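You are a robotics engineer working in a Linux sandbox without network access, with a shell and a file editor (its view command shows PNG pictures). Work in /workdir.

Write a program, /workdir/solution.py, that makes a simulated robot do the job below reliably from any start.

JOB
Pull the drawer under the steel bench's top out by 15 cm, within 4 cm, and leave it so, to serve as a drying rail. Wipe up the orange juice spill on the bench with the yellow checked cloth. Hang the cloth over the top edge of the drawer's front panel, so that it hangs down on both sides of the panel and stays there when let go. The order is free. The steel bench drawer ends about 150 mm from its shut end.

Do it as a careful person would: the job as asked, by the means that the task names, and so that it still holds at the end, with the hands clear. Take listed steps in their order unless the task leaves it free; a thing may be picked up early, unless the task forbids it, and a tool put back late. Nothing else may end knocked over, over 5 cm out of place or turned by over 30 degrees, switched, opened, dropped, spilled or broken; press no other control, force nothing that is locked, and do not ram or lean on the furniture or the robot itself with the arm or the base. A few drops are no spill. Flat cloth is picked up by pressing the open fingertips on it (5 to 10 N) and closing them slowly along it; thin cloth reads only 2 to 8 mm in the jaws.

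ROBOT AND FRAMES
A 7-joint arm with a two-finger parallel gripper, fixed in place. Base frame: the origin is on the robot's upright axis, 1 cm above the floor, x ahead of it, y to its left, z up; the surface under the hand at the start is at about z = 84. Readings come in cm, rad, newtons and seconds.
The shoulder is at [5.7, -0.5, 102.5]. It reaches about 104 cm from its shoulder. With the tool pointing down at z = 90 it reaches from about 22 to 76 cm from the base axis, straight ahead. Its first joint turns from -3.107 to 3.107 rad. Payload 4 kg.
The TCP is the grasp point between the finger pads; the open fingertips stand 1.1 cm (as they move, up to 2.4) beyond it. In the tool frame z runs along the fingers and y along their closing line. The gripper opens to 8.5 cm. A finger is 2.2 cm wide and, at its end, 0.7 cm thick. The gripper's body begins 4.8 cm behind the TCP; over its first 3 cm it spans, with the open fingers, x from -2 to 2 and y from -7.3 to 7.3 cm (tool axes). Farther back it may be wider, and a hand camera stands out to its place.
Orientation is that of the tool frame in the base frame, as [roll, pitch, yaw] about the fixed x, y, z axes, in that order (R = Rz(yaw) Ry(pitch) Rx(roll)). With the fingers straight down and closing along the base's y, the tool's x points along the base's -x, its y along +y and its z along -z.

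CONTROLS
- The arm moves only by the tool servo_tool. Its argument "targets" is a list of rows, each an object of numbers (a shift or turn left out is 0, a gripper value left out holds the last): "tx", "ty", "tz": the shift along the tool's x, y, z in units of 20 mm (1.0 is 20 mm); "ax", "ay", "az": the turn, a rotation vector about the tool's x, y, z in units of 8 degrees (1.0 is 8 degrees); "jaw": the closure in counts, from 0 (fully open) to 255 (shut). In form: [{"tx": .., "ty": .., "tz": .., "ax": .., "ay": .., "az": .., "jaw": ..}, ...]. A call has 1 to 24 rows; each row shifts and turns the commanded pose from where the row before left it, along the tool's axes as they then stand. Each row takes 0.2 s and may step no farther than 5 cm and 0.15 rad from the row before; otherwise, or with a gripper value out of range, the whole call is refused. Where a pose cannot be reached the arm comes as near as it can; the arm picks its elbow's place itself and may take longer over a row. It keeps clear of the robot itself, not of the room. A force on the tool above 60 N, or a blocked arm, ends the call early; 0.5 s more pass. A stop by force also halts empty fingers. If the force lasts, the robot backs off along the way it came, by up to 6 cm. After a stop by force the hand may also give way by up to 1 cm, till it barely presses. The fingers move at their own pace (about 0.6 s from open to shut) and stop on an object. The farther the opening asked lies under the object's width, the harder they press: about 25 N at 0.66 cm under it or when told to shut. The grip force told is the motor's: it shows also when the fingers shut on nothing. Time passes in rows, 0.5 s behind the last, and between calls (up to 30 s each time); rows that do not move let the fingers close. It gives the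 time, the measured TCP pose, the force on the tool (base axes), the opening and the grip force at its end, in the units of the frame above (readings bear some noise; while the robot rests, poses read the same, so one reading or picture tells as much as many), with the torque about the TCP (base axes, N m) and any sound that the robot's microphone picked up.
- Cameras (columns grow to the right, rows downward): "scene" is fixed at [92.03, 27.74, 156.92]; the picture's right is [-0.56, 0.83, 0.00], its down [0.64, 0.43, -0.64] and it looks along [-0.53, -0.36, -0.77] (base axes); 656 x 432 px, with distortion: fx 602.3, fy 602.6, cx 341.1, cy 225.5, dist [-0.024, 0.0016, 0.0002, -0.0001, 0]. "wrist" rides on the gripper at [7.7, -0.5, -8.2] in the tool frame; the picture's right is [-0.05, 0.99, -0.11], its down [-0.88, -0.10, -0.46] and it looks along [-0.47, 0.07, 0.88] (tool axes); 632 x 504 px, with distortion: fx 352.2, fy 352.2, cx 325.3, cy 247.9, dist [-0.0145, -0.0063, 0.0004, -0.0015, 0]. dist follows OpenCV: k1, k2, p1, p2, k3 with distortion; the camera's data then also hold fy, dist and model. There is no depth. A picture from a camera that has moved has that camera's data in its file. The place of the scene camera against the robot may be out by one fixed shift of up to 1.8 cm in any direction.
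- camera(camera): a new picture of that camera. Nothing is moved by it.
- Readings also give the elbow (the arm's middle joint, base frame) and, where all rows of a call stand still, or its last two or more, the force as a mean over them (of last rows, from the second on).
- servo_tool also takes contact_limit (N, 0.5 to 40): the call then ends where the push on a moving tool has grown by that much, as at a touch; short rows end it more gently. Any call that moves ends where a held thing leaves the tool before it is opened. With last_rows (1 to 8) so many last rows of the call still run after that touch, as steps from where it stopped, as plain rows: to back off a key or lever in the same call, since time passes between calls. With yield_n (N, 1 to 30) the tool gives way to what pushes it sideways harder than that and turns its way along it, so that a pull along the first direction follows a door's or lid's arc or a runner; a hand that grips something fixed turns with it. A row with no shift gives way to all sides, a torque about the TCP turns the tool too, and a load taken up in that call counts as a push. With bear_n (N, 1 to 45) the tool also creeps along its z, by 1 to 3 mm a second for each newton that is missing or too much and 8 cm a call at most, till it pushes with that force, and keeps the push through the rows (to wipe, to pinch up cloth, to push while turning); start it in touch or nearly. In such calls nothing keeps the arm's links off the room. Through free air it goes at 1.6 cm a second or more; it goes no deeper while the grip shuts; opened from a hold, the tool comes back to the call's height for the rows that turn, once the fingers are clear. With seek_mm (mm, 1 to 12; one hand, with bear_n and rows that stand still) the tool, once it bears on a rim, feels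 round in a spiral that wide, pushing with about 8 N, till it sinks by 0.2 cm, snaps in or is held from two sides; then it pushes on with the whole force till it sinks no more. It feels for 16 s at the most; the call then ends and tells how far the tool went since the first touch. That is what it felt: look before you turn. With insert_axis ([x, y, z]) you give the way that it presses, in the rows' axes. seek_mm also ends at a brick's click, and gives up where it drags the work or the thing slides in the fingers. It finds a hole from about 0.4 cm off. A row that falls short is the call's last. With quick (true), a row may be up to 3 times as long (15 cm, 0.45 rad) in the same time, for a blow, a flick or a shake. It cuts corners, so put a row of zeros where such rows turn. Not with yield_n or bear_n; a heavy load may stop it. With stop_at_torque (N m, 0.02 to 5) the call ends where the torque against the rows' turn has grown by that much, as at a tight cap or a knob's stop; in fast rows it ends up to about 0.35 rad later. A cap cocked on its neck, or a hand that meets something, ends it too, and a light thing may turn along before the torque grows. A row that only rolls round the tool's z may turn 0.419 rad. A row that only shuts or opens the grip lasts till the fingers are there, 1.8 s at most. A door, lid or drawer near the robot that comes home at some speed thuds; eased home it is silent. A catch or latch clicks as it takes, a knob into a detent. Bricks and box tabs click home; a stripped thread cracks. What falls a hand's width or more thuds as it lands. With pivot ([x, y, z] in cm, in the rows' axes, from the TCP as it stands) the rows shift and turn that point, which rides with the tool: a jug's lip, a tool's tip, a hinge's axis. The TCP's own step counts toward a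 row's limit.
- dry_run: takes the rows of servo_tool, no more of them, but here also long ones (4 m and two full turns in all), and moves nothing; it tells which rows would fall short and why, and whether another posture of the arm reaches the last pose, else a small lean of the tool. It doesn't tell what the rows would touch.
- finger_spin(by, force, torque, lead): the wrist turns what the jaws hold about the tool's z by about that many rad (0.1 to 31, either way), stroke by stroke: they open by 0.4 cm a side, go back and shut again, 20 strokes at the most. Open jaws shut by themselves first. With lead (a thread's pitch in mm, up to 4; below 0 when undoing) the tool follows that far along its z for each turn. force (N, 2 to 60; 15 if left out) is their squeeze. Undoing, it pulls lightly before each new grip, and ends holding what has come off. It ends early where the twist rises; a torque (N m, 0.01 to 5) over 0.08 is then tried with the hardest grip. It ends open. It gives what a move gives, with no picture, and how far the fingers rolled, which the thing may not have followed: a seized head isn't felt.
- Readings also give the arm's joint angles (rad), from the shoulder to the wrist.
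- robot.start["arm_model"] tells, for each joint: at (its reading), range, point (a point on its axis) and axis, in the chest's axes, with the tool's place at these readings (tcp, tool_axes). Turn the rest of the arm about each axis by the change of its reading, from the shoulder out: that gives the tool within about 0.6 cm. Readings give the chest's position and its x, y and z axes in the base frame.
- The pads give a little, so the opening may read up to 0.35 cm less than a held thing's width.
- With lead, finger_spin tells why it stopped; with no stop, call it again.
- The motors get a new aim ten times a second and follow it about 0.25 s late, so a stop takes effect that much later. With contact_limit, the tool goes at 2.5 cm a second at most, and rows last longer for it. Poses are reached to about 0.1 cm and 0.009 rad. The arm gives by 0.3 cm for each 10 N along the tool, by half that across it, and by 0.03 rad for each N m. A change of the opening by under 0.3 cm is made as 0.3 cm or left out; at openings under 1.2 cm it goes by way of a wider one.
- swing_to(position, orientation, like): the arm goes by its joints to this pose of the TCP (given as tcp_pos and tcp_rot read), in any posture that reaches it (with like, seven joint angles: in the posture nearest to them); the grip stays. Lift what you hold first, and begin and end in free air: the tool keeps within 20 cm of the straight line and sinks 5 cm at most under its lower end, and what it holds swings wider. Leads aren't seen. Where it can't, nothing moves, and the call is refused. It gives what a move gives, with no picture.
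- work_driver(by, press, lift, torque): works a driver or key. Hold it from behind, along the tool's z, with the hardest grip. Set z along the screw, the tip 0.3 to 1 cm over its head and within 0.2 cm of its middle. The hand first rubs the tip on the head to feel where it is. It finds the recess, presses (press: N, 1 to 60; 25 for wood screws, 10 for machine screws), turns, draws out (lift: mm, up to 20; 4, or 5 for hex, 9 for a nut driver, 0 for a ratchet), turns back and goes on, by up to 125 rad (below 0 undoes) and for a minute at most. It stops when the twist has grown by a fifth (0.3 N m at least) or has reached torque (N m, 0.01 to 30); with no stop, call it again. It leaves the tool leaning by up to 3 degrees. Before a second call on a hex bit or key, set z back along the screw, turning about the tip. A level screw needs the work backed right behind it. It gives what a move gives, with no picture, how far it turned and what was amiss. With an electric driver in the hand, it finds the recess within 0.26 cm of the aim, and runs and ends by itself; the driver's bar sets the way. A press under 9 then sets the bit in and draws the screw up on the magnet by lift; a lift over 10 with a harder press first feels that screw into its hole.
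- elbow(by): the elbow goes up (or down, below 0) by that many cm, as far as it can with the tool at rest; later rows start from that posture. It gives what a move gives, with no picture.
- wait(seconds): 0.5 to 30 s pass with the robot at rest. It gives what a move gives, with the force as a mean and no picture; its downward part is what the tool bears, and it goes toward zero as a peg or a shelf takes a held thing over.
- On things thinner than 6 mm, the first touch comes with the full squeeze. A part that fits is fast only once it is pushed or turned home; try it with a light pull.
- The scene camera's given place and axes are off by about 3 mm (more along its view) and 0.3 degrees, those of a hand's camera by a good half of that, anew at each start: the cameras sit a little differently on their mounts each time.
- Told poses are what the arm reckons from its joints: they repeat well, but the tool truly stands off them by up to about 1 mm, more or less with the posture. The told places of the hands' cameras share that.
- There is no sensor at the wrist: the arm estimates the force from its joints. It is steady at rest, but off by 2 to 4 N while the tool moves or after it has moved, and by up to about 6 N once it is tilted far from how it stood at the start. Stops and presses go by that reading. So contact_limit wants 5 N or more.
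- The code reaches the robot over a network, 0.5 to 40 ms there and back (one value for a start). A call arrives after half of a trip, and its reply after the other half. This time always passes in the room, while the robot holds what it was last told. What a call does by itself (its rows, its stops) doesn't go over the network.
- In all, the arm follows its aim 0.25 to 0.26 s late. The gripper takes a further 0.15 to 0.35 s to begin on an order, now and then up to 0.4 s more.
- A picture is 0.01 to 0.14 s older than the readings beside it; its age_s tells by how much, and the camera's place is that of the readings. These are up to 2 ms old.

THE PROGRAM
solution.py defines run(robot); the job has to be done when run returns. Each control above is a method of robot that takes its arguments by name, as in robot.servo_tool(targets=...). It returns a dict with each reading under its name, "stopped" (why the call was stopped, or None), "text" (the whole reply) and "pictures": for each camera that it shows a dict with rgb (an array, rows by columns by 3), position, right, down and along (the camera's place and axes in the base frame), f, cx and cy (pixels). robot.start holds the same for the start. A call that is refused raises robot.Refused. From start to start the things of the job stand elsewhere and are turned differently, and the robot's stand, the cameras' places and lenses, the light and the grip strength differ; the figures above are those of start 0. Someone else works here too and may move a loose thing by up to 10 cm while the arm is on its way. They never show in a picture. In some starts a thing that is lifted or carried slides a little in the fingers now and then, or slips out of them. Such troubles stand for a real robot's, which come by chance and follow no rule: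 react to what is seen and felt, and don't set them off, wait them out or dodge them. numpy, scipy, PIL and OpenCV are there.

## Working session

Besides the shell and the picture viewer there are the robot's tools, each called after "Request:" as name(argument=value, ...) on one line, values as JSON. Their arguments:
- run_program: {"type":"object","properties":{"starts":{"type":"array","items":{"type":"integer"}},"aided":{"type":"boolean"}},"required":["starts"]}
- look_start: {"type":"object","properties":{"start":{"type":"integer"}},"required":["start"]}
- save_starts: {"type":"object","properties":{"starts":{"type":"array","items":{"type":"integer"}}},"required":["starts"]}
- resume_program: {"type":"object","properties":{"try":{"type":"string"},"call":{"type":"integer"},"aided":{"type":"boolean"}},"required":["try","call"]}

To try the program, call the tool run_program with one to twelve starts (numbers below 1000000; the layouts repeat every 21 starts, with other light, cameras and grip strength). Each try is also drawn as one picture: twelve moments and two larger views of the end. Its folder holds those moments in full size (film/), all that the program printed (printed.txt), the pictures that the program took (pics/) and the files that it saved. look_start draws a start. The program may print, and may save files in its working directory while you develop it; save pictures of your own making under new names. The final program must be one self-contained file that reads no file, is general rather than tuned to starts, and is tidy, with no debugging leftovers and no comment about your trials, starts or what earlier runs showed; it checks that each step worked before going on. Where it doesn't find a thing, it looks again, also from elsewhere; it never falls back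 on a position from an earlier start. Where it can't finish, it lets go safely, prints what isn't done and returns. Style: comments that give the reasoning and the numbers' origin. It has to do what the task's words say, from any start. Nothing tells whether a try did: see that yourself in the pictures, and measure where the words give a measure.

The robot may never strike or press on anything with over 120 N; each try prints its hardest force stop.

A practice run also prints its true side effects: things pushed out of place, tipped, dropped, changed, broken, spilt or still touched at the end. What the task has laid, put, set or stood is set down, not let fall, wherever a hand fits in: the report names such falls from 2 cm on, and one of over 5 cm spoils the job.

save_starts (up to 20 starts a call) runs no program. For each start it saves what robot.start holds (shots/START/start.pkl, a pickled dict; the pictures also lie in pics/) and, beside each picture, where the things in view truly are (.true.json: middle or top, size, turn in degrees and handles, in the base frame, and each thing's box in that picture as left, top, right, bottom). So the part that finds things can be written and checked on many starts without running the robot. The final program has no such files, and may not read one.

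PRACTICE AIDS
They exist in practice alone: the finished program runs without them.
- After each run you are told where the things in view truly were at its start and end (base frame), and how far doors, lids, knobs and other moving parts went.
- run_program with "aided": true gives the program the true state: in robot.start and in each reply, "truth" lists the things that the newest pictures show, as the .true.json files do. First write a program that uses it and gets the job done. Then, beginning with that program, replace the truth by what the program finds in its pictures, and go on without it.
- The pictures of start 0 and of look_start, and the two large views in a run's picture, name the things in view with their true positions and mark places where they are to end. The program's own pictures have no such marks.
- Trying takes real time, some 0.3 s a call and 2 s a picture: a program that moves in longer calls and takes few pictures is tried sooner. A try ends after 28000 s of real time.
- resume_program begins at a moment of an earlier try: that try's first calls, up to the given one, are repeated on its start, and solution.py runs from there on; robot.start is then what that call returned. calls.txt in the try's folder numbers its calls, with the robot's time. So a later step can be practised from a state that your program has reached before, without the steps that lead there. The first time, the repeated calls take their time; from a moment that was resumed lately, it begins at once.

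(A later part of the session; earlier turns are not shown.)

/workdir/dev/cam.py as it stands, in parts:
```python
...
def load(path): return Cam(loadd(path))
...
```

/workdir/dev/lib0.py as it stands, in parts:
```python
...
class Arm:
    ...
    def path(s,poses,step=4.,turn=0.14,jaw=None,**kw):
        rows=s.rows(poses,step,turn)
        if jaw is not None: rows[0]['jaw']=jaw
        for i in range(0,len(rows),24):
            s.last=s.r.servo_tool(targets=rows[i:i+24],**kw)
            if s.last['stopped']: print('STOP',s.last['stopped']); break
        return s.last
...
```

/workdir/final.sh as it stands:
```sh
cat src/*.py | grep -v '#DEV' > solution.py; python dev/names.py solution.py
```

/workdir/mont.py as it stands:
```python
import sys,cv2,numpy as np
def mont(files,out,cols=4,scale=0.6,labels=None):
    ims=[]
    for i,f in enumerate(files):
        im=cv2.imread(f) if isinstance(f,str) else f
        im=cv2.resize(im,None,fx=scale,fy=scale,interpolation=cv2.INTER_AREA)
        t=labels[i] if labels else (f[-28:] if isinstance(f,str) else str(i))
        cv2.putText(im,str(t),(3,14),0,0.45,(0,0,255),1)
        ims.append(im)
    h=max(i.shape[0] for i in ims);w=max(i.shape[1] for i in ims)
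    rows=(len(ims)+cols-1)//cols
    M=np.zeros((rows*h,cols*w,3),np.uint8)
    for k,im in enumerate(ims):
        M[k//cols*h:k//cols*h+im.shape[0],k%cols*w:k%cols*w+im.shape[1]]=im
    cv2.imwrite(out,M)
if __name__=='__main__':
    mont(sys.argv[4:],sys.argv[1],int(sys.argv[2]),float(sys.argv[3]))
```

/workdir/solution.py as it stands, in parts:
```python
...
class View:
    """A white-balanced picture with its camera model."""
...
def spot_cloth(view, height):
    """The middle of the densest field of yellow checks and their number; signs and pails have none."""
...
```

View /workdir/m1.png

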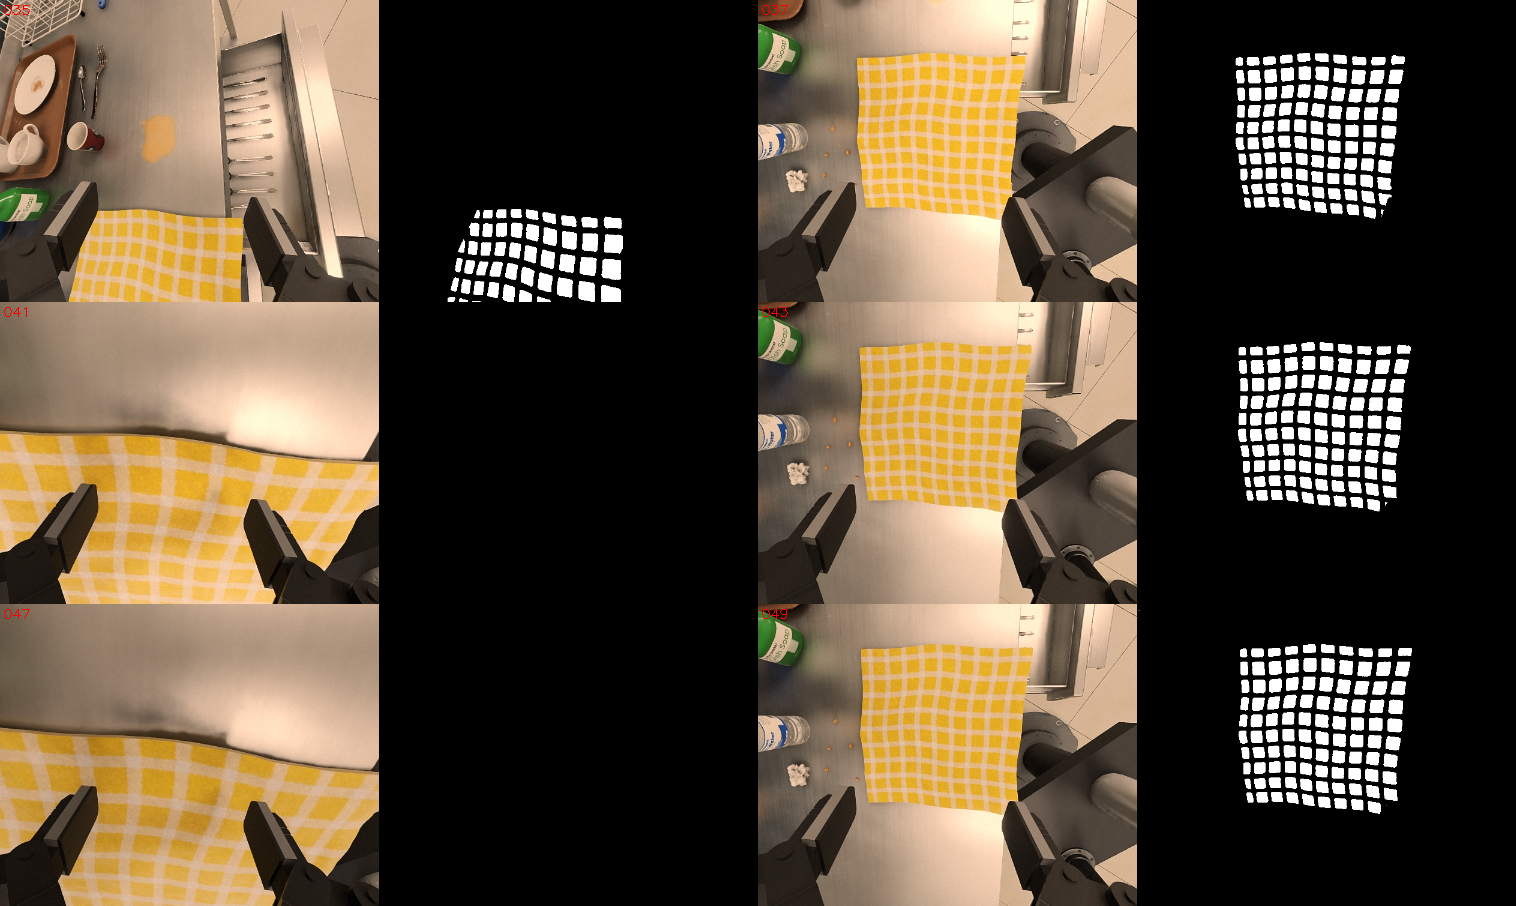

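```bash
cd /workdir && cat > dev/e17.py <<'EOF'
import glob,cv2,numpy as np
from multiprocessing import Pool
def cast(raw,steps):
    raw=raw[::4,::4]; rgb=raw; g=np.ones(3)
    for p in steps:
        hi,lo=rgb.max(2),rgb.min(2)
        grey=rgb[(hi-lo<p*hi)&(lo>0.2)&(raw.max(2)<0.96)]
        if len(grey)>100:
            m=np.median(grey/grey.mean(1,keepdims=True),0); rgb=rgb/m; g=g*m
    return g/g.mean()
def one(r):
    F=sorted(glob.glob(r+'/pics/*wrist.png'))
    if len(F)<5: return None
    A=[];B=[]
    for f in F:
        raw=cv2.imread(f)[:,:,::-1].astype(np.float32)/255
        A.append(cast(raw,(.25,.12))); B.append(cast(raw,(.45,.25,.12)))
    A=np.array(A);B=np.array(B); m=np.median(B,0)
    return r,len(F),m,np.abs(A-m).max(),np.abs(B-m).max(),np.abs(A-B).max(1)
R=[x for x in Pool(4).map(one,sorted(glob.glob('runs/*'))) if x]
R.sort(key=lambda x:-(x[2].max()-x[2].min())/x[2].max())
for r,n,m,a,b,d in R[:14]: print(r,n,m.round(3),'sat %.3f'%((m.max()-m.min())/m.max()),'old dev %.3f new dev %.3f'%(a,b),'differ',(d>0.005).sum())
D=np.concatenate([x[5] for x in R]); print(len(D),'pictures; differ >0.005:',(D>.005).sum(),'>0.02:',(D>.02).sum())
print('worst new',sorted([(round(float(x[4]),3),x[0]) for x in R])[-6:])
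print('worst old',sorted([(round(float(x[3]),3),x[0]) for x in R])[-6:])
EOF
python dev/e17.py; grep -n "paleness" -B2 -A6 src/10_base.py; grep -n "View(" solution.py; sed -n 326,368p solution.py; sed -n 450,484p solution.py
```

```text
runs/035_start21264 19 [1.17  0.995 0.837] sat 0.285 old dev 0.170 new dev 0.020 differ 9
runs/017_start59 19 [1.084 0.996 0.92 ] sat 0.151 old dev 0.033 new dev 0.035 differ 1
runs/021_start67 19 [0.914 1.072 1.012] sat 0.147 old dev 0.016 new dev 0.016 differ 0
runs/029_start3126 15 [1.079 0.988 0.933] sat 0.136 old dev 0.014 new dev 0.014 differ 0
runs/029_start11960 15 [1.087 0.968 0.944] sat 0.131 old dev 0.020 new dev 0.020 differ 0
runs/007_start13 6 [1.061 1.013 0.926] sat 0.127 old dev 0.010 new dev 0.010 differ 0
runs/017_start58 19 [1.037 1.048 0.915] sat 0.127 old dev 0.014 new dev 0.014 differ 0
runs/004_start13 13 [1.056 1.017 0.927] sat 0.122 old dev 0.013 new dev 0.014 differ 0
runs/035_start21340 15 [1.08  0.961 0.959] sat 0.112 old dev 0.017 new dev 0.017 differ 0
runs/005_start13 5 [1.052 1.015 0.935] sat 0.111 old dev 0.008 new dev 0.094 differ 1
runs/017_start47 19 [1.042 1.032 0.927] sat 0.110 old dev 0.020 new dev 0.020 differ 0
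runs/017_start44 19 [1.049 1.016 0.935] sat 0.109 old dev 0.022 new dev 0.023 differ 0
runs/021_start144 19 [0.974 1.071 0.954] sat 0.109 old dev 0.015 new dev 0.015 differ 0
runs/014_start23 12 [0.946 1.061 0.995] sat 0.108 old dev 0.023 new dev 0.023 differ 0
2695 pictures; differ >0.005: 11 >0.02: 10
worst new [(0.03, 'runs/028_start2'), (0.031, 'runs/022_start0'), (0.032, 'runs/024_start2'), (0.035, 'runs/017_start59'), (0.035, 'runs/022_start2'), (0.094, 'runs/005_start13')]
worst old [(0.03, 'runs/028_start2'), (0.031, 'runs/022_start0'), (0.032, 'runs/024_start2'), (0.033, 'runs/017_start59'), (0.035, 'runs/022_start2'), (0.17, 'runs/035_start21264')]
111-        rgb = raw
112-        # Steel and floor fill most of any picture, so the pale, unclipped pixels tell the cast.
113:        for paleness in (0.25, 0.12):
114-            some = rgb[::4, ::4]
115-            high, low = some.max(2), some.min(2)
116:            grey = some[(high - low < paleness * high) & (low > 0.2) & (raw[::4, ::4].max(2) < 0.96)]
117-            if len(grey) > 100:
118-                rgb = rgb / np.median(grey / grey.mean(1, keepdims=True), 0)
119-        self.rgb = rgb.astype(np.float32)
120-        self.grey = raw.mean(2)
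121-        self.hue, self.saturation, self.value = cv2.split(
122-            cv2.cvtColor(cv2.GaussianBlur(self.rgb, (0, 0), 0.7), cv2.COLOR_RGB2HSV))
237:        camera = View(robot.start["pictures"]["wrist"])
310:        view = View(self.robot.camera(camera="wrist")["pictures"]["wrist"])
454:    views = [View(picture) for picture in arm.robot.start["pictures"].values()]


def spot_cloth(view, height):
    """The middle of the densest field of yellow checks and their number; signs and pails have none."""
    cell = 0.4
    x = np.arange(-110, 110, cell)
    grid = Frame([0, 0, height], [0, 1, 0]).point(x[None], x[:, None], 0)
    tint, = view.sample(grid, view.saturation * view.yellow(0.1))
    # The checks repeat every 3.5 cm.
    peaks = cv2.GaussianBlur(tint, (0, 0), 0.5 / cell) - cv2.GaussianBlur(tint, (0, 0), 1.5 / cell)
    _, _, stats, middles = cv2.connectedComponentsWithStats((peaks > 0.04).astype(np.uint8), connectivity=4)
    # A check is a square of about 2.6 cm, and even one at a corner has three others next to it.
    size = stats[:, cv2.CC_STAT_AREA] * cell ** 2
    checks = middles[(size > 1.5) & (size < 9) & (stats[:, 2:4].max(1) * cell < 4.5)] * cell + x[0]
    checks = checks[(np.linalg.norm(checks[:, None] - checks, axis=2) < 5.5).sum(1) >= 4]
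    if len(checks) == 0:
        return None, 0
    # All of one cloth lies within half a diagonal of its middle.
    near = np.linalg.norm(checks[:, None] - checks, axis=2) < 24
    field = checks[near[near.sum(1).argmax()]]
    return np.r_[field.mean(0), height], len(field)


def cloth_height(views, middle):
    """The height at which the cloth's checks in two pictures fall on one another, and how well they do."""
    x = np.arange(-24, 24, 0.3)
    frame = Frame(middle, views[1].position - views[0].position)
    tints = [view.saturation * view.yellow(0.1) for view in views]

    def match(guess):
        rise, aside = guess
        (a, free_a), (b, free_b) = (view.sample(frame.point(x[None] + shift, x[:, None], rise), tint, view.free)
                                    for view, tint, shift in zip(views, tints, (0, aside)))
        both = free_a * free_b > 0.99
        return np.corrcoef(a[both], b[both])[0, 1] if min(a[both].sum(), b[both].sum()) > 0 else 0.0

    # Height shifts the pictures along the line between their places. Across it, the camera's error
    # (2 mm and 0.2 degrees) may part them by some millimetres.
    rise, aside = max(product(np.arange(-5, 5.1, 0.5), (-0.5, 0, 0.5)), key=match)
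    best = max(product(rise + np.arange(-0.4, 0.41, 0.1), aside + np.array([-0.25, 0, 0.25])), key=match)
    return middle[2] + best[0], match(best)




def find_cloth(arm):
    """A first, rough place of the cloth: from the start's pictures, else by looking round."""
    views = [View(picture) for picture in arm.robot.start["pictures"].values()]
    for degrees in (None, 0, -50, 50, -100, 100):
        if degrees is not None:
            toward = Frame(np.r_[arm.model.shoulder[:2], TOP_ABOUT],
                           [np.cos(np.radians(degrees)), np.sin(np.radians(degrees)), 0])
            views = [arm.look_from(toward.point(0, 42, 45), toward.point(0, 47, 0), toward.v)]
        middle, checks = max((spot_cloth(view, TOP_ABOUT) for view in views), key=lambda found: found[1])
        # A quarter of its hundred checks is more than anything else shows.
        if checks >= 25:
            return middle
    raise Failed("the cloth was not found")


def overlook(arm, middle, side):
    """Looks at the cloth from above, then from well to one side (1 right, -1 left), where the bench's front shows too.
    Gives the cloth's middle, its height now measured, and that second picture."""
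    for back in (12, 8, 16):
        toward = Frame(middle, middle - arm.model.shoulder)
        views = [arm.look_from(toward.point(0, -back, 42), toward.point(0, -8, 0), toward.v),
                 arm.look_from(toward.point(32 * side, -back - 10, 36), toward.point(8 * side, -5, 0), side * toward.u)]
        height, match = cloth_height(views, middle)
        # The pictures disagree if the cloth was moved between them; then they are taken anew.
        agreed = match > 0.8
        seen, checks = spot_cloth(views[0], height if agreed else TOP_ABOUT)
        if checks:
            middle = seen
            if agreed:
                return middle, views[1]
    raise Failed("the bench top's height could not be measured")
```

```bash
cd /workdir && cat > dev/e18.py <<'EOF'
import glob,cv2,numpy as np
from multiprocessing import Pool
def cast(raw,steps):
    rgb=raw; g=np.ones(3)
    for p in steps:
        hi,lo=rgb.max(2),rgb.min(2)
        grey=rgb[(hi-lo<p*hi)&(lo>0.2)&(raw.max(2)<0.96)]
        if len(grey)>100:
            m=np.median(grey/grey.mean(1,keepdims=True),0); rgb=rgb/m; g=g*m
    return g/g.mean()
C=[np.array(c)/np.mean(c) for c in [(1.22,1,.78),(.78,1,1.22),(.88,1.2,.88),(1.1,.82,1.1),(1.1,1.1,.76),(.9,.9,1.25)]]
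S=[(.25,.12),(.45,.25,.12),(.5,.25,.12)]
def one(f):
    raw=cv2.imread(f)[::4,::4,::-1].astype(np.float32)/255
    g=cast(raw,S[1])
    return [[np.abs(cast((raw/g*c).clip(0,1),s)-c).max() for c in C] for s in S]
F=sorted(glob.glob('runs/035*/pics/*.png')+glob.glob('runs/028*/pics/*.png'))
E=np.array(Pool(4).map(one,F)); print(len(F))
for i,s in enumerate(S): print(s,'bad per cast',(E[:,i]>0.03).sum(0),'max',E[:,i].max(0).round(3))
print([F[i] for i in np.where((E[:,1]>0.03).any(1))[0]][:20])
EOF
python dev/e18.py
```

```text
500
(0.25, 0.12) bad per cast [500 500 446   5 492 244] max [0.23  0.35  0.216 0.185 0.23  0.287]
(0.45, 0.25, 0.12) bad per cast [0 0 0 0 0 0] max [0.022 0.023 0.023 0.013 0.014 0.024]
(0.5, 0.25, 0.12) bad per cast [0 0 0 0 0 0] max [0.022 0.023 0.023 0.013 0.014 0.024]
[]
```

Request:
save_starts(starts=[30000,30001,30002,30003,30004,30005,30006,30007,30008,30009,30010,30011,30012,30013,30014,30015,30016,30017,30018,30019])

```text
shots/30000: start.pkl, pics/000_scene.true.json, pics/000_wrist.true.json
shots/30001: start.pkl, pics/000_scene.true.json, pics/000_wrist.true.json
shots/30002: start.pkl, pics/000_scene.true.json, pics/000_wrist.true.json
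shots/30003: start.pkl, pics/000_scene.true.json, pics/000_wrist.true.json
shots/30004: start.pkl, pics/000_scene.true.json, pics/000_wrist.true.json
shots/30005: start.pkl, pics/000_scene.true.json, pics/000_wrist.true.json
shots/30006: start.pkl, pics/000_scene.true.json, pics/000_wrist.true.json
shots/30007: start.pkl, pics/000_scene.true.json, pics/000_wrist.true.json
shots/30008: start.pkl, pics/000_scene.true.json, pics/000_wrist.true.json
shots/30009: start.pkl, pics/000_scene.true.json, pics/000_wrist.true.json
shots/30010: start.pkl, pics/000_scene.true.json, pics/000_wrist.true.json
shots/30011: start.pkl, pics/000_scene.true.json, pics/000_wrist.true.json
shots/30012: start.pkl, pics/000_scene.true.json, pics/000_wrist.true.json
shots/30013: start.pkl, pics/000_scene.true.json, pics/000_wrist.true.json
shots/30014: start.pkl, pics/000_scene.true.json, pics/000_wrist.true.json
shots/30015: start.pkl, pics/000_scene.true.json, pics/000_wrist.true.json
shots/30016: start.pkl, pics/000_scene.true.json, pics/000_wrist.true.json
shots/30017: start.pkl, pics/000_scene.true.json, pics/000_wrist.true.json
shots/30018: start.pkl, pics/000_scene.true.json, pics/000_wrist.true.json
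shots/30019: start.pkl, pics/000_scene.true.json, pics/000_wrist.true.json
```

```bash
cd /workdir && python - <<'EOF'
p='src/10_base.py'; s=open(p).read()
s=s.replace("""unclipped pixels tell the cast.
        for paleness in (0.25, 0.12):""","""unclipped pixels tell the cast.
        # A strong cast gives steel a saturation of 0.3 and the cloth's checks have over 0.6, so the first bound
        # lies between the two. It is narrowed as the cast comes off.
        for paleness in (0.45, 0.25, 0.12):""")
open(p,'w').write(s)
EOF
sh final.sh; diff solution.py runs/035_start21005/solution.py; cat dev/cur.py | head -5
```

```text
longest line 120
113,115c113
<         # A strong cast gives steel a saturation of 0.3 and the cloth's checks have over 0.6, so the first bound
<         # lies between the two. It is narrowed as the cast comes off.
<         for paleness in (0.45, 0.25, 0.12):
---
>         for paleness in (0.25, 0.12):
"""Pulls the bench's drawer out, wipes up the juice with the cloth, and hangs the cloth over the drawer's front.

The hand's camera finds the cloth by its checks and, seeing it from two places, the height of the top. The section of
the bench's front is then fitted to the long edges in the pictures. That gives the frame in which all moves are
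planned: its origin is on the top's front edge over the drawer's middle, u runs to the right, v into the bench and z up.
```

Request:
save_starts(starts=[30020,30021,30022,30023,30024,30025,30026,30027,30028,30029,30030,30031,30032,30033,30034,30035,30036,30037,30038,30039])

```text
shots/30020: start.pkl, pics/000_scene.true.json, pics/000_wrist.true.json
shots/30021: start.pkl, pics/000_scene.true.json, pics/000_wrist.true.json
shots/30022: start.pkl, pics/000_scene.true.json, pics/000_wrist.true.json
shots/30023: start.pkl, pics/000_scene.true.json, pics/000_wrist.true.json
shots/30024: start.pkl, pics/000_scene.true.json, pics/000_wrist.true.json
shots/30025: start.pkl, pics/000_scene.true.json, pics/000_wrist.true.json
shots/30026: start.pkl, pics/000_scene.true.json, pics/000_wrist.true.json
shots/30027: start.pkl, pics/000_scene.true.json, pics/000_wrist.true.json
shots/30028: start.pkl, pics/000_scene.true.json, pics/000_wrist.true.json
shots/30029: start.pkl, pics/000_scene.true.json, pics/000_wrist.true.json
shots/30030: start.pkl, pics/000_scene.true.json, pics/000_wrist.true.json
shots/30031: start.pkl, pics/000_scene.true.json, pics/000_wrist.true.json
shots/30032: start.pkl, pics/000_scene.true.json, pics/000_wrist.true.json
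shots/30033: start.pkl, pics/000_scene.true.json, pics/000_wrist.true.json
shots/30034: start.pkl, pics/000_scene.true.json, pics/000_wrist.true.json
shots/30035: start.pkl, pics/000_scene.true.json, pics/000_wrist.true.json
shots/30036: start.pkl, pics/000_scene.true.json, pics/000_wrist.true.json
shots/30037: start.pkl, pics/000_scene.true.json, pics/000_wrist.true.json
shots/30038: start.pkl, pics/000_scene.true.json, pics/000_wrist.true.json
shots/30039: start.pkl, pics/000_scene.true.json, pics/000_wrist.true.json
```

Request:
save_starts(starts=[30040,30041,30042,30043,30044,30045,30046,30047,30048,30049,30050,30051,30052,30053,30054,30055,30056,30057,30058,30059])

```text
shots/30040: start.pkl, pics/000_scene.true.json, pics/000_wrist.true.json
shots/30041: start.pkl, pics/000_scene.true.json, pics/000_wrist.true.json
shots/30042: start.pkl, pics/000_scene.true.json, pics/000_wrist.true.json
shots/30043: start.pkl, pics/000_scene.true.json, pics/000_wrist.true.json
shots/30044: start.pkl, pics/000_scene.true.json, pics/000_wrist.true.json
shots/30045: start.pkl, pics/000_scene.true.json, pics/000_wrist.true.json
shots/30046: start.pkl, pics/000_scene.true.json, pics/000_wrist.true.json
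shots/30047: start.pkl, pics/000_scene.true.json, pics/000_wrist.true.json
shots/30048: start.pkl, pics/000_scene.true.json, pics/000_wrist.true.json
shots/30049: start.pkl, pics/000_scene.true.json, pics/000_wrist.true.json
shots/30050: start.pkl, pics/000_scene.true.json, pics/000_wrist.true.json
shots/30051: start.pkl, pics/000_scene.true.json, pics/000_wrist.true.json
shots/30052: start.pkl, pics/000_scene.true.json, pics/000_wrist.true.json
shots/30053: start.pkl, pics/000_scene.true.json, pics/000_wrist.true.json
shots/30054: start.pkl, pics/000_scene.true.json, pics/000_wrist.true.json
shots/30055: start.pkl, pics/000_scene.true.json, pics/000_wrist.true.json
shots/30056: start.pkl, pics/000_scene.true.json, pics/000_wrist.true.json
shots/30057: start.pkl, pics/000_scene.true.json, pics/000_wrist.true.json
shots/30058: start.pkl, pics/000_scene.true.json, pics/000_wrist.true.json
shots/30059: start.pkl, pics/000_scene.true.json, pics/000_wrist.true.json
```

Request:
save_starts(starts=[30060,30061,30062,30063,30064,30065,30066,30067,30068,30069,30070,30071,30072,30073,30074,30075,30076,30077,30078,30079])

```text
shots/30060: start.pkl, pics/000_scene.true.json, pics/000_wrist.true.json
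shots/30061: start.pkl, pics/000_scene.true.json, pics/000_wrist.true.json
shots/30062: start.pkl, pics/000_scene.true.json, pics/000_wrist.true.json
shots/30063: start.pkl, pics/000_scene.true.json, pics/000_wrist.true.json
shots/30064: start.pkl, pics/000_scene.true.json, pics/000_wrist.true.json
shots/30065: start.pkl, pics/000_scene.true.json, pics/000_wrist.true.json
shots/30066: start.pkl, pics/000_scene.true.json, pics/000_wrist.true.json
shots/30067: start.pkl, pics/000_scene.true.json, pics/000_wrist.true.json
shots/30068: start.pkl, pics/000_scene.true.json, pics/000_wrist.true.json
shots/30069: start.pkl, pics/000_scene.true.json, pics/000_wrist.true.json
shots/30070: start.pkl, pics/000_scene.true.json, pics/000_wrist.true.json
shots/30071: start.pkl, pics/000_scene.true.json, pics/000_wrist.true.json
shots/30072: start.pkl, pics/000_scene.true.json, pics/000_wrist.true.json
shots/30073: start.pkl, pics/000_scene.true.json, pics/000_wrist.true.json
shots/30074: start.pkl, pics/000_scene.true.json, pics/000_wrist.true.json
shots/30075: start.pkl, pics/000_scene.true.json, pics/000_wrist.true.json
shots/30076: start.pkl, pics/000_scene.true.json, pics/000_wrist.true.json
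shots/30077: start.pkl, pics/000_scene.true.json, pics/000_wrist.true.json
shots/30078: start.pkl, pics/000_scene.true.json, pics/000_wrist.true.json
shots/30079: start.pkl, pics/000_scene.true.json, pics/000_wrist.true.json
```

Request:
save_starts(starts=[30080,30081,30082,30083,30084,30085,30086,30087,30088,30089,30090,30091,30092,30093,30094,30095,30096,30097,30098,30099])

```text
shots/30080: start.pkl, pics/000_scene.true.json, pics/000_wrist.true.json
shots/30081: start.pkl, pics/000_scene.true.json, pics/000_wrist.true.json
shots/30082: start.pkl, pics/000_scene.true.json, pics/000_wrist.true.json
shots/30083: start.pkl, pics/000_scene.true.json, pics/000_wrist.true.json
shots/30084: start.pkl, pics/000_scene.true.json, pics/000_wrist.true.json
shots/30085: start.pkl, pics/000_scene.true.json, pics/000_wrist.true.json
shots/30086: start.pkl, pics/000_scene.true.json, pics/000_wrist.true.json
shots/30087: start.pkl, pics/000_scene.true.json, pics/000_wrist.true.json
shots/30088: start.pkl, pics/000_scene.true.json, pics/000_wrist.true.json
shots/30089: start.pkl, pics/000_scene.true.json, pics/000_wrist.true.json
shots/30090: start.pkl, pics/000_scene.true.json, pics/000_wrist.true.json
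shots/30091: start.pkl, pics/000_scene.true.json, pics/000_wrist.true.json
shots/30092: start.pkl, pics/000_scene.true.json, pics/000_wrist.true.json
shots/30093: start.pkl, pics/000_scene.true.json, pics/000_wrist.true.json
shots/30094: start.pkl, pics/000_scene.true.json, pics/000_wrist.true.json
shots/30095: start.pkl, pics/000_scene.true.json, pics/000_wrist.true.json
shots/30096: start.pkl, pics/000_scene.true.json, pics/000_wrist.true.json
shots/30097: start.pkl, pics/000_scene.true.json, pics/000_wrist.true.json
shots/30098: start.pkl, pics/000_scene.true.json, pics/000_wrist.true.json
shots/30099: start.pkl, pics/000_scene.true.json, pics/000_wrist.true.json
```

Request:
save_starts(starts=[30100,30101,30102,30103,30104,30105,30106,30107,30108,30109,30110,30111,30112,30113,30114,30115,30116,30117,30118,30119])

```text
shots/30100: start.pkl, pics/000_scene.true.json, pics/000_wrist.true.json
shots/30101: start.pkl, pics/000_scene.true.json, pics/000_wrist.true.json
shots/30102: start.pkl, pics/000_scene.true.json, pics/000_wrist.true.json
shots/30103: start.pkl, pics/000_scene.true.json, pics/000_wrist.true.json
shots/30104: start.pkl, pics/000_scene.true.json, pics/000_wrist.true.json
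shots/30105: start.pkl, pics/000_scene.true.json, pics/000_wrist.true.json
shots/30106: start.pkl, pics/000_scene.true.json, pics/000_wrist.true.json
shots/30107: start.pkl, pics/000_scene.true.json, pics/000_wrist.true.json
shots/30108: start.pkl, pics/000_scene.true.json, pics/000_wrist.true.json
shots/30109: start.pkl, pics/000_scene.true.json, pics/000_wrist.true.json
shots/30110: start.pkl, pics/000_scene.true.json, pics/000_wrist.true.json
shots/30111: start.pkl, pics/000_scene.true.json, pics/000_wrist.true.json
shots/30112: start.pkl, pics/000_scene.true.json, pics/000_wrist.true.json
shots/30113: start.pkl, pics/000_scene.true.json, pics/000_wrist.true.json
shots/30114: start.pkl, pics/000_scene.true.json, pics/000_wrist.true.json
shots/30115: start.pkl, pics/000_scene.true.json, pics/000_wrist.true.json
shots/30116: start.pkl, pics/000_scene.true.json, pics/000_wrist.true.json
shots/30117: start.pkl, pics/000_scene.true.json, pics/000_wrist.true.json
shots/30118: start.pkl, pics/000_scene.true.json, pics/000_wrist.true.json
shots/30119: start.pkl, pics/000_scene.true.json, pics/000_wrist.true.json
```

Request:
save_starts(starts=[30120,30121,30122,30123,30124,30125,30126,30127,30128,30129,30130,30131,30132,30133,30134,30135,30136,30137,30138,30139])

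```text
shots/30120: start.pkl, pics/000_scene.true.json, pics/000_wrist.true.json
shots/30121: start.pkl, pics/000_scene.true.json, pics/000_wrist.true.json
shots/30122: start.pkl, pics/000_scene.true.json, pics/000_wrist.true.json
shots/30123: start.pkl, pics/000_scene.true.json, pics/000_wrist.true.json
shots/30124: start.pkl, pics/000_scene.true.json, pics/000_wrist.true.json
shots/30125: start.pkl, pics/000_scene.true.json, pics/000_wrist.true.json
shots/30126: start.pkl, pics/000_scene.true.json, pics/000_wrist.true.json
shots/30127: start.pkl, pics/000_scene.true.json, pics/000_wrist.true.json
shots/30128: start.pkl, pics/000_scene.true.json, pics/000_wrist.true.json
shots/30129: start.pkl, pics/000_scene.true.json, pics/000_wrist.true.json
shots/30130: start.pkl, pics/000_scene.true.json, pics/000_wrist.true.json
shots/30131: start.pkl, pics/000_scene.true.json, pics/000_wrist.true.json
shots/30132: start.pkl, pics/000_scene.true.json, pics/000_wrist.true.json
shots/30133: start.pkl, pics/000_scene.true.json, pics/000_wrist.true.json
shots/30134: start.pkl, pics/000_scene.true.json, pics/000_wrist.true.json
shots/30135: start.pkl, pics/000_scene.true.json, pics/000_wrist.true.json
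shots/30136: start.pkl, pics/000_scene.true.json, pics/000_wrist.true.json
shots/30137: start.pkl, pics/000_scene.true.json, pics/000_wrist.true.json
shots/30138: start.pkl, pics/000_scene.true.json, pics/000_wrist.true.json
shots/30139: start.pkl, pics/000_scene.true.json, pics/000_wrist.true.json
```

Request:
save_starts(starts=[30140,30141,30142,30143,30144,30145,30146,30147,30148,30149,30150,30151,30152,30153,30154,30155,30156,30157,30158,30159])

```text
shots/30140: start.pkl, pics/000_scene.true.json, pics/000_wrist.true.json
shots/30141: start.pkl, pics/000_scene.true.json, pics/000_wrist.true.json
shots/30142: start.pkl, pics/000_scene.true.json, pics/000_wrist.true.json
shots/30143: start.pkl, pics/000_scene.true.json, pics/000_wrist.true.json
shots/30144: start.pkl, pics/000_scene.true.json, pics/000_wrist.true.json
shots/30145: start.pkl, pics/000_scene.true.json, pics/000_wrist.true.json
shots/30146: start.pkl, pics/000_scene.true.json, pics/000_wrist.true.json
shots/30147: start.pkl, pics/000_scene.true.json, pics/000_wrist.true.json
shots/30148: start.pkl, pics/000_scene.true.json, pics/000_wrist.true.json
shots/30149: start.pkl, pics/000_scene.true.json, pics/000_wrist.true.json
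shots/30150: start.pkl, pics/000_scene.true.json, pics/000_wrist.true.json
shots/30151: start.pkl, pics/000_scene.true.json, pics/000_wrist.true.json
shots/30152: start.pkl, pics/000_scene.true.json, pics/000_wrist.true.json
shots/30153: start.pkl, pics/000_scene.true.json, pics/000_wrist.true.json
shots/30154: start.pkl, pics/000_scene.true.json, pics/000_wrist.true.json
shots/30155: start.pkl, pics/000_scene.true.json, pics/000_wrist.true.json
shots/30156: start.pkl, pics/000_scene.true.json, pics/000_wrist.true.json
shots/30157: start.pkl, pics/000_scene.true.json, pics/000_wrist.true.json
shots/30158: start.pkl, pics/000_scene.true.json, pics/000_wrist.true.json
shots/30159: start.pkl, pics/000_scene.true.json, pics/000_wrist.true.json
```

```bash
cd /workdir && cat > dev/e19.py <<'EOF'
import sys,glob,pickle,json; sys.path[:0]=['.','dev']
import numpy as np,cv2
import solution as S
from mont import mont
from multiprocessing import Pool
def one(n):
    st=pickle.load(open(f'shots/{n}/start.pkl','rb'))
    p=st['pictures']['wrist']; v=S.View(p); raw=np.asarray(p['rgb'],np.float32)/255
    c=raw.mean((0,1))/v.rgb.mean((0,1))
    g=v.grey
    noise=np.median(np.abs(g-cv2.GaussianBlur(g,(0,0),1.5)))*255
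    e=lambda s:np.percentile(np.hypot(*np.gradient(cv2.GaussianBlur(g,(0,0),s))),99.5)
    y=(v.saturation>.4)&(v.hue>38)&(v.hue<75)&(v.value>.25)
    hue=np.median(v.hue[y]) if y.sum()>5000 else np.nan; sat=np.median(v.saturation[y]) if y.sum()>5000 else np.nan
    mid,k=max((S.spot_cloth(S.View(q),85) for q in st['pictures'].values()),key=lambda f:f[1])
    return n,(c.max()-c.min())/c.max(),c[0]-c[2],c[1]-1,np.median(g),(raw.max(2)>.98).mean(),noise,e(.5)/e(2),hue,sat,k
A=np.array(Pool(4).map(one,list(range(30000,30160))))
N='cast warm green bright clip noise sharp hue sat checks'.split()
for j,nm in enumerate(N,1):
    ok=A[~np.isnan(A[:,j])]; o=ok[np.argsort(ok[:,j])]
    print(nm,'median %.2f'%np.median(ok[:,j]),'low',[(int(r[0]),round(float(r[j]),2)) for r in o[:3]],'high',[(int(r[0]),round(float(r[j]),2)) for r in o[-3:]])
EOF
python dev/e19.py
```

```text
cast median 0.06 low [(30039, 0.0), (30144, 0.01), (30119, 0.01)] high [(30157, 0.15), (30148, 0.17), (30135, 0.17)]
warm median 0.03 low [(30098, -0.09), (30047, -0.08), (30131, -0.08)] high [(30157, 0.17), (30148, 0.18), (30135, 0.19)]
green median 0.01 low [(30138, -0.05), (30038, -0.05), (30157, -0.04)] high [(30036, 0.06), (30134, 0.06), (30057, 0.07)]
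bright median 0.61 low [(30115, 0.36), (30100, 0.4), (30113, 0.42)] high [(30097, 0.78), (30152, 0.79), (30140, 0.79)]
clip median 0.00 low [(30000, 0.0), (30001, 0.0), (30007, 0.0)] high [(30074, 0.21), (30095, 0.29), (30137, 0.35)]
noise median 1.08 low [(30154, 0.55), (30147, 0.57), (30076, 0.6)] high [(30082, 1.81), (30118, 1.84), (30031, 1.94)]
sharp median 1.96 low [(30112, 1.59), (30064, 1.59), (30034, 1.59)] high [(30082, 2.61), (30008, 2.72), (30124, 2.84)]
hue median 52.10 low [(30131, 47.01), (30005, 47.39), (30030, 47.4)] high [(30038, 55.98), (30064, 57.22), (30072, 57.6)]
sat median 0.69 low [(30020, 0.51), (30073, 0.52), (30102, 0.53)] high [(30042, 0.82), (30005, 0.82), (30131, 0.84)]
checks median 91.00 low [(30032, 59.0), (30020, 62.0), (30072, 65.0)] high [(30101, 98.0), (30030, 99.0), (30062, 99.0)]
```

```bash
cd /workdir && sed -i 's/S=\[(.25,.12),(.45,.25,.12),(.5,.25,.12)\]/S=[(.25,.12),(.4,.25,.12),(.45,.25,.12)]/' dev/e18.py && python dev/e18.py && python - <<'EOF'
p='src/10_base.py'; s=open(p).read()
s=s.replace("checks have over 0.6, so the first bound","checks have 0.5 or more, so the first bound").replace("(0.45, 0.25, 0.12)","(0.4, 0.25, 0.12)")
open(p,'w').write(s)
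EOF
sh final.sh; diff solution.py runs/035_start21005/solution.py
```

```text
500
(0.25, 0.12) bad per cast [500 500 446   5 492 244] max [0.23  0.35  0.216 0.185 0.23  0.287]
(0.4, 0.25, 0.12) bad per cast [0 0 0 0 0 0] max [0.022 0.023 0.023 0.013 0.014 0.024]
(0.45, 0.25, 0.12) bad per cast [0 0 0 0 0 0] max [0.022 0.023 0.023 0.013 0.014 0.024]
[]
longest line 120
113,115c113
<         # A strong cast gives steel a saturation of 0.3 and the cloth's checks have 0.5 or more, so the first bound
<         # lies between the two. It is narrowed as the cast comes off.
<         for paleness in (0.4, 0.25, 0.12):
---
>         for paleness in (0.25, 0.12):
```

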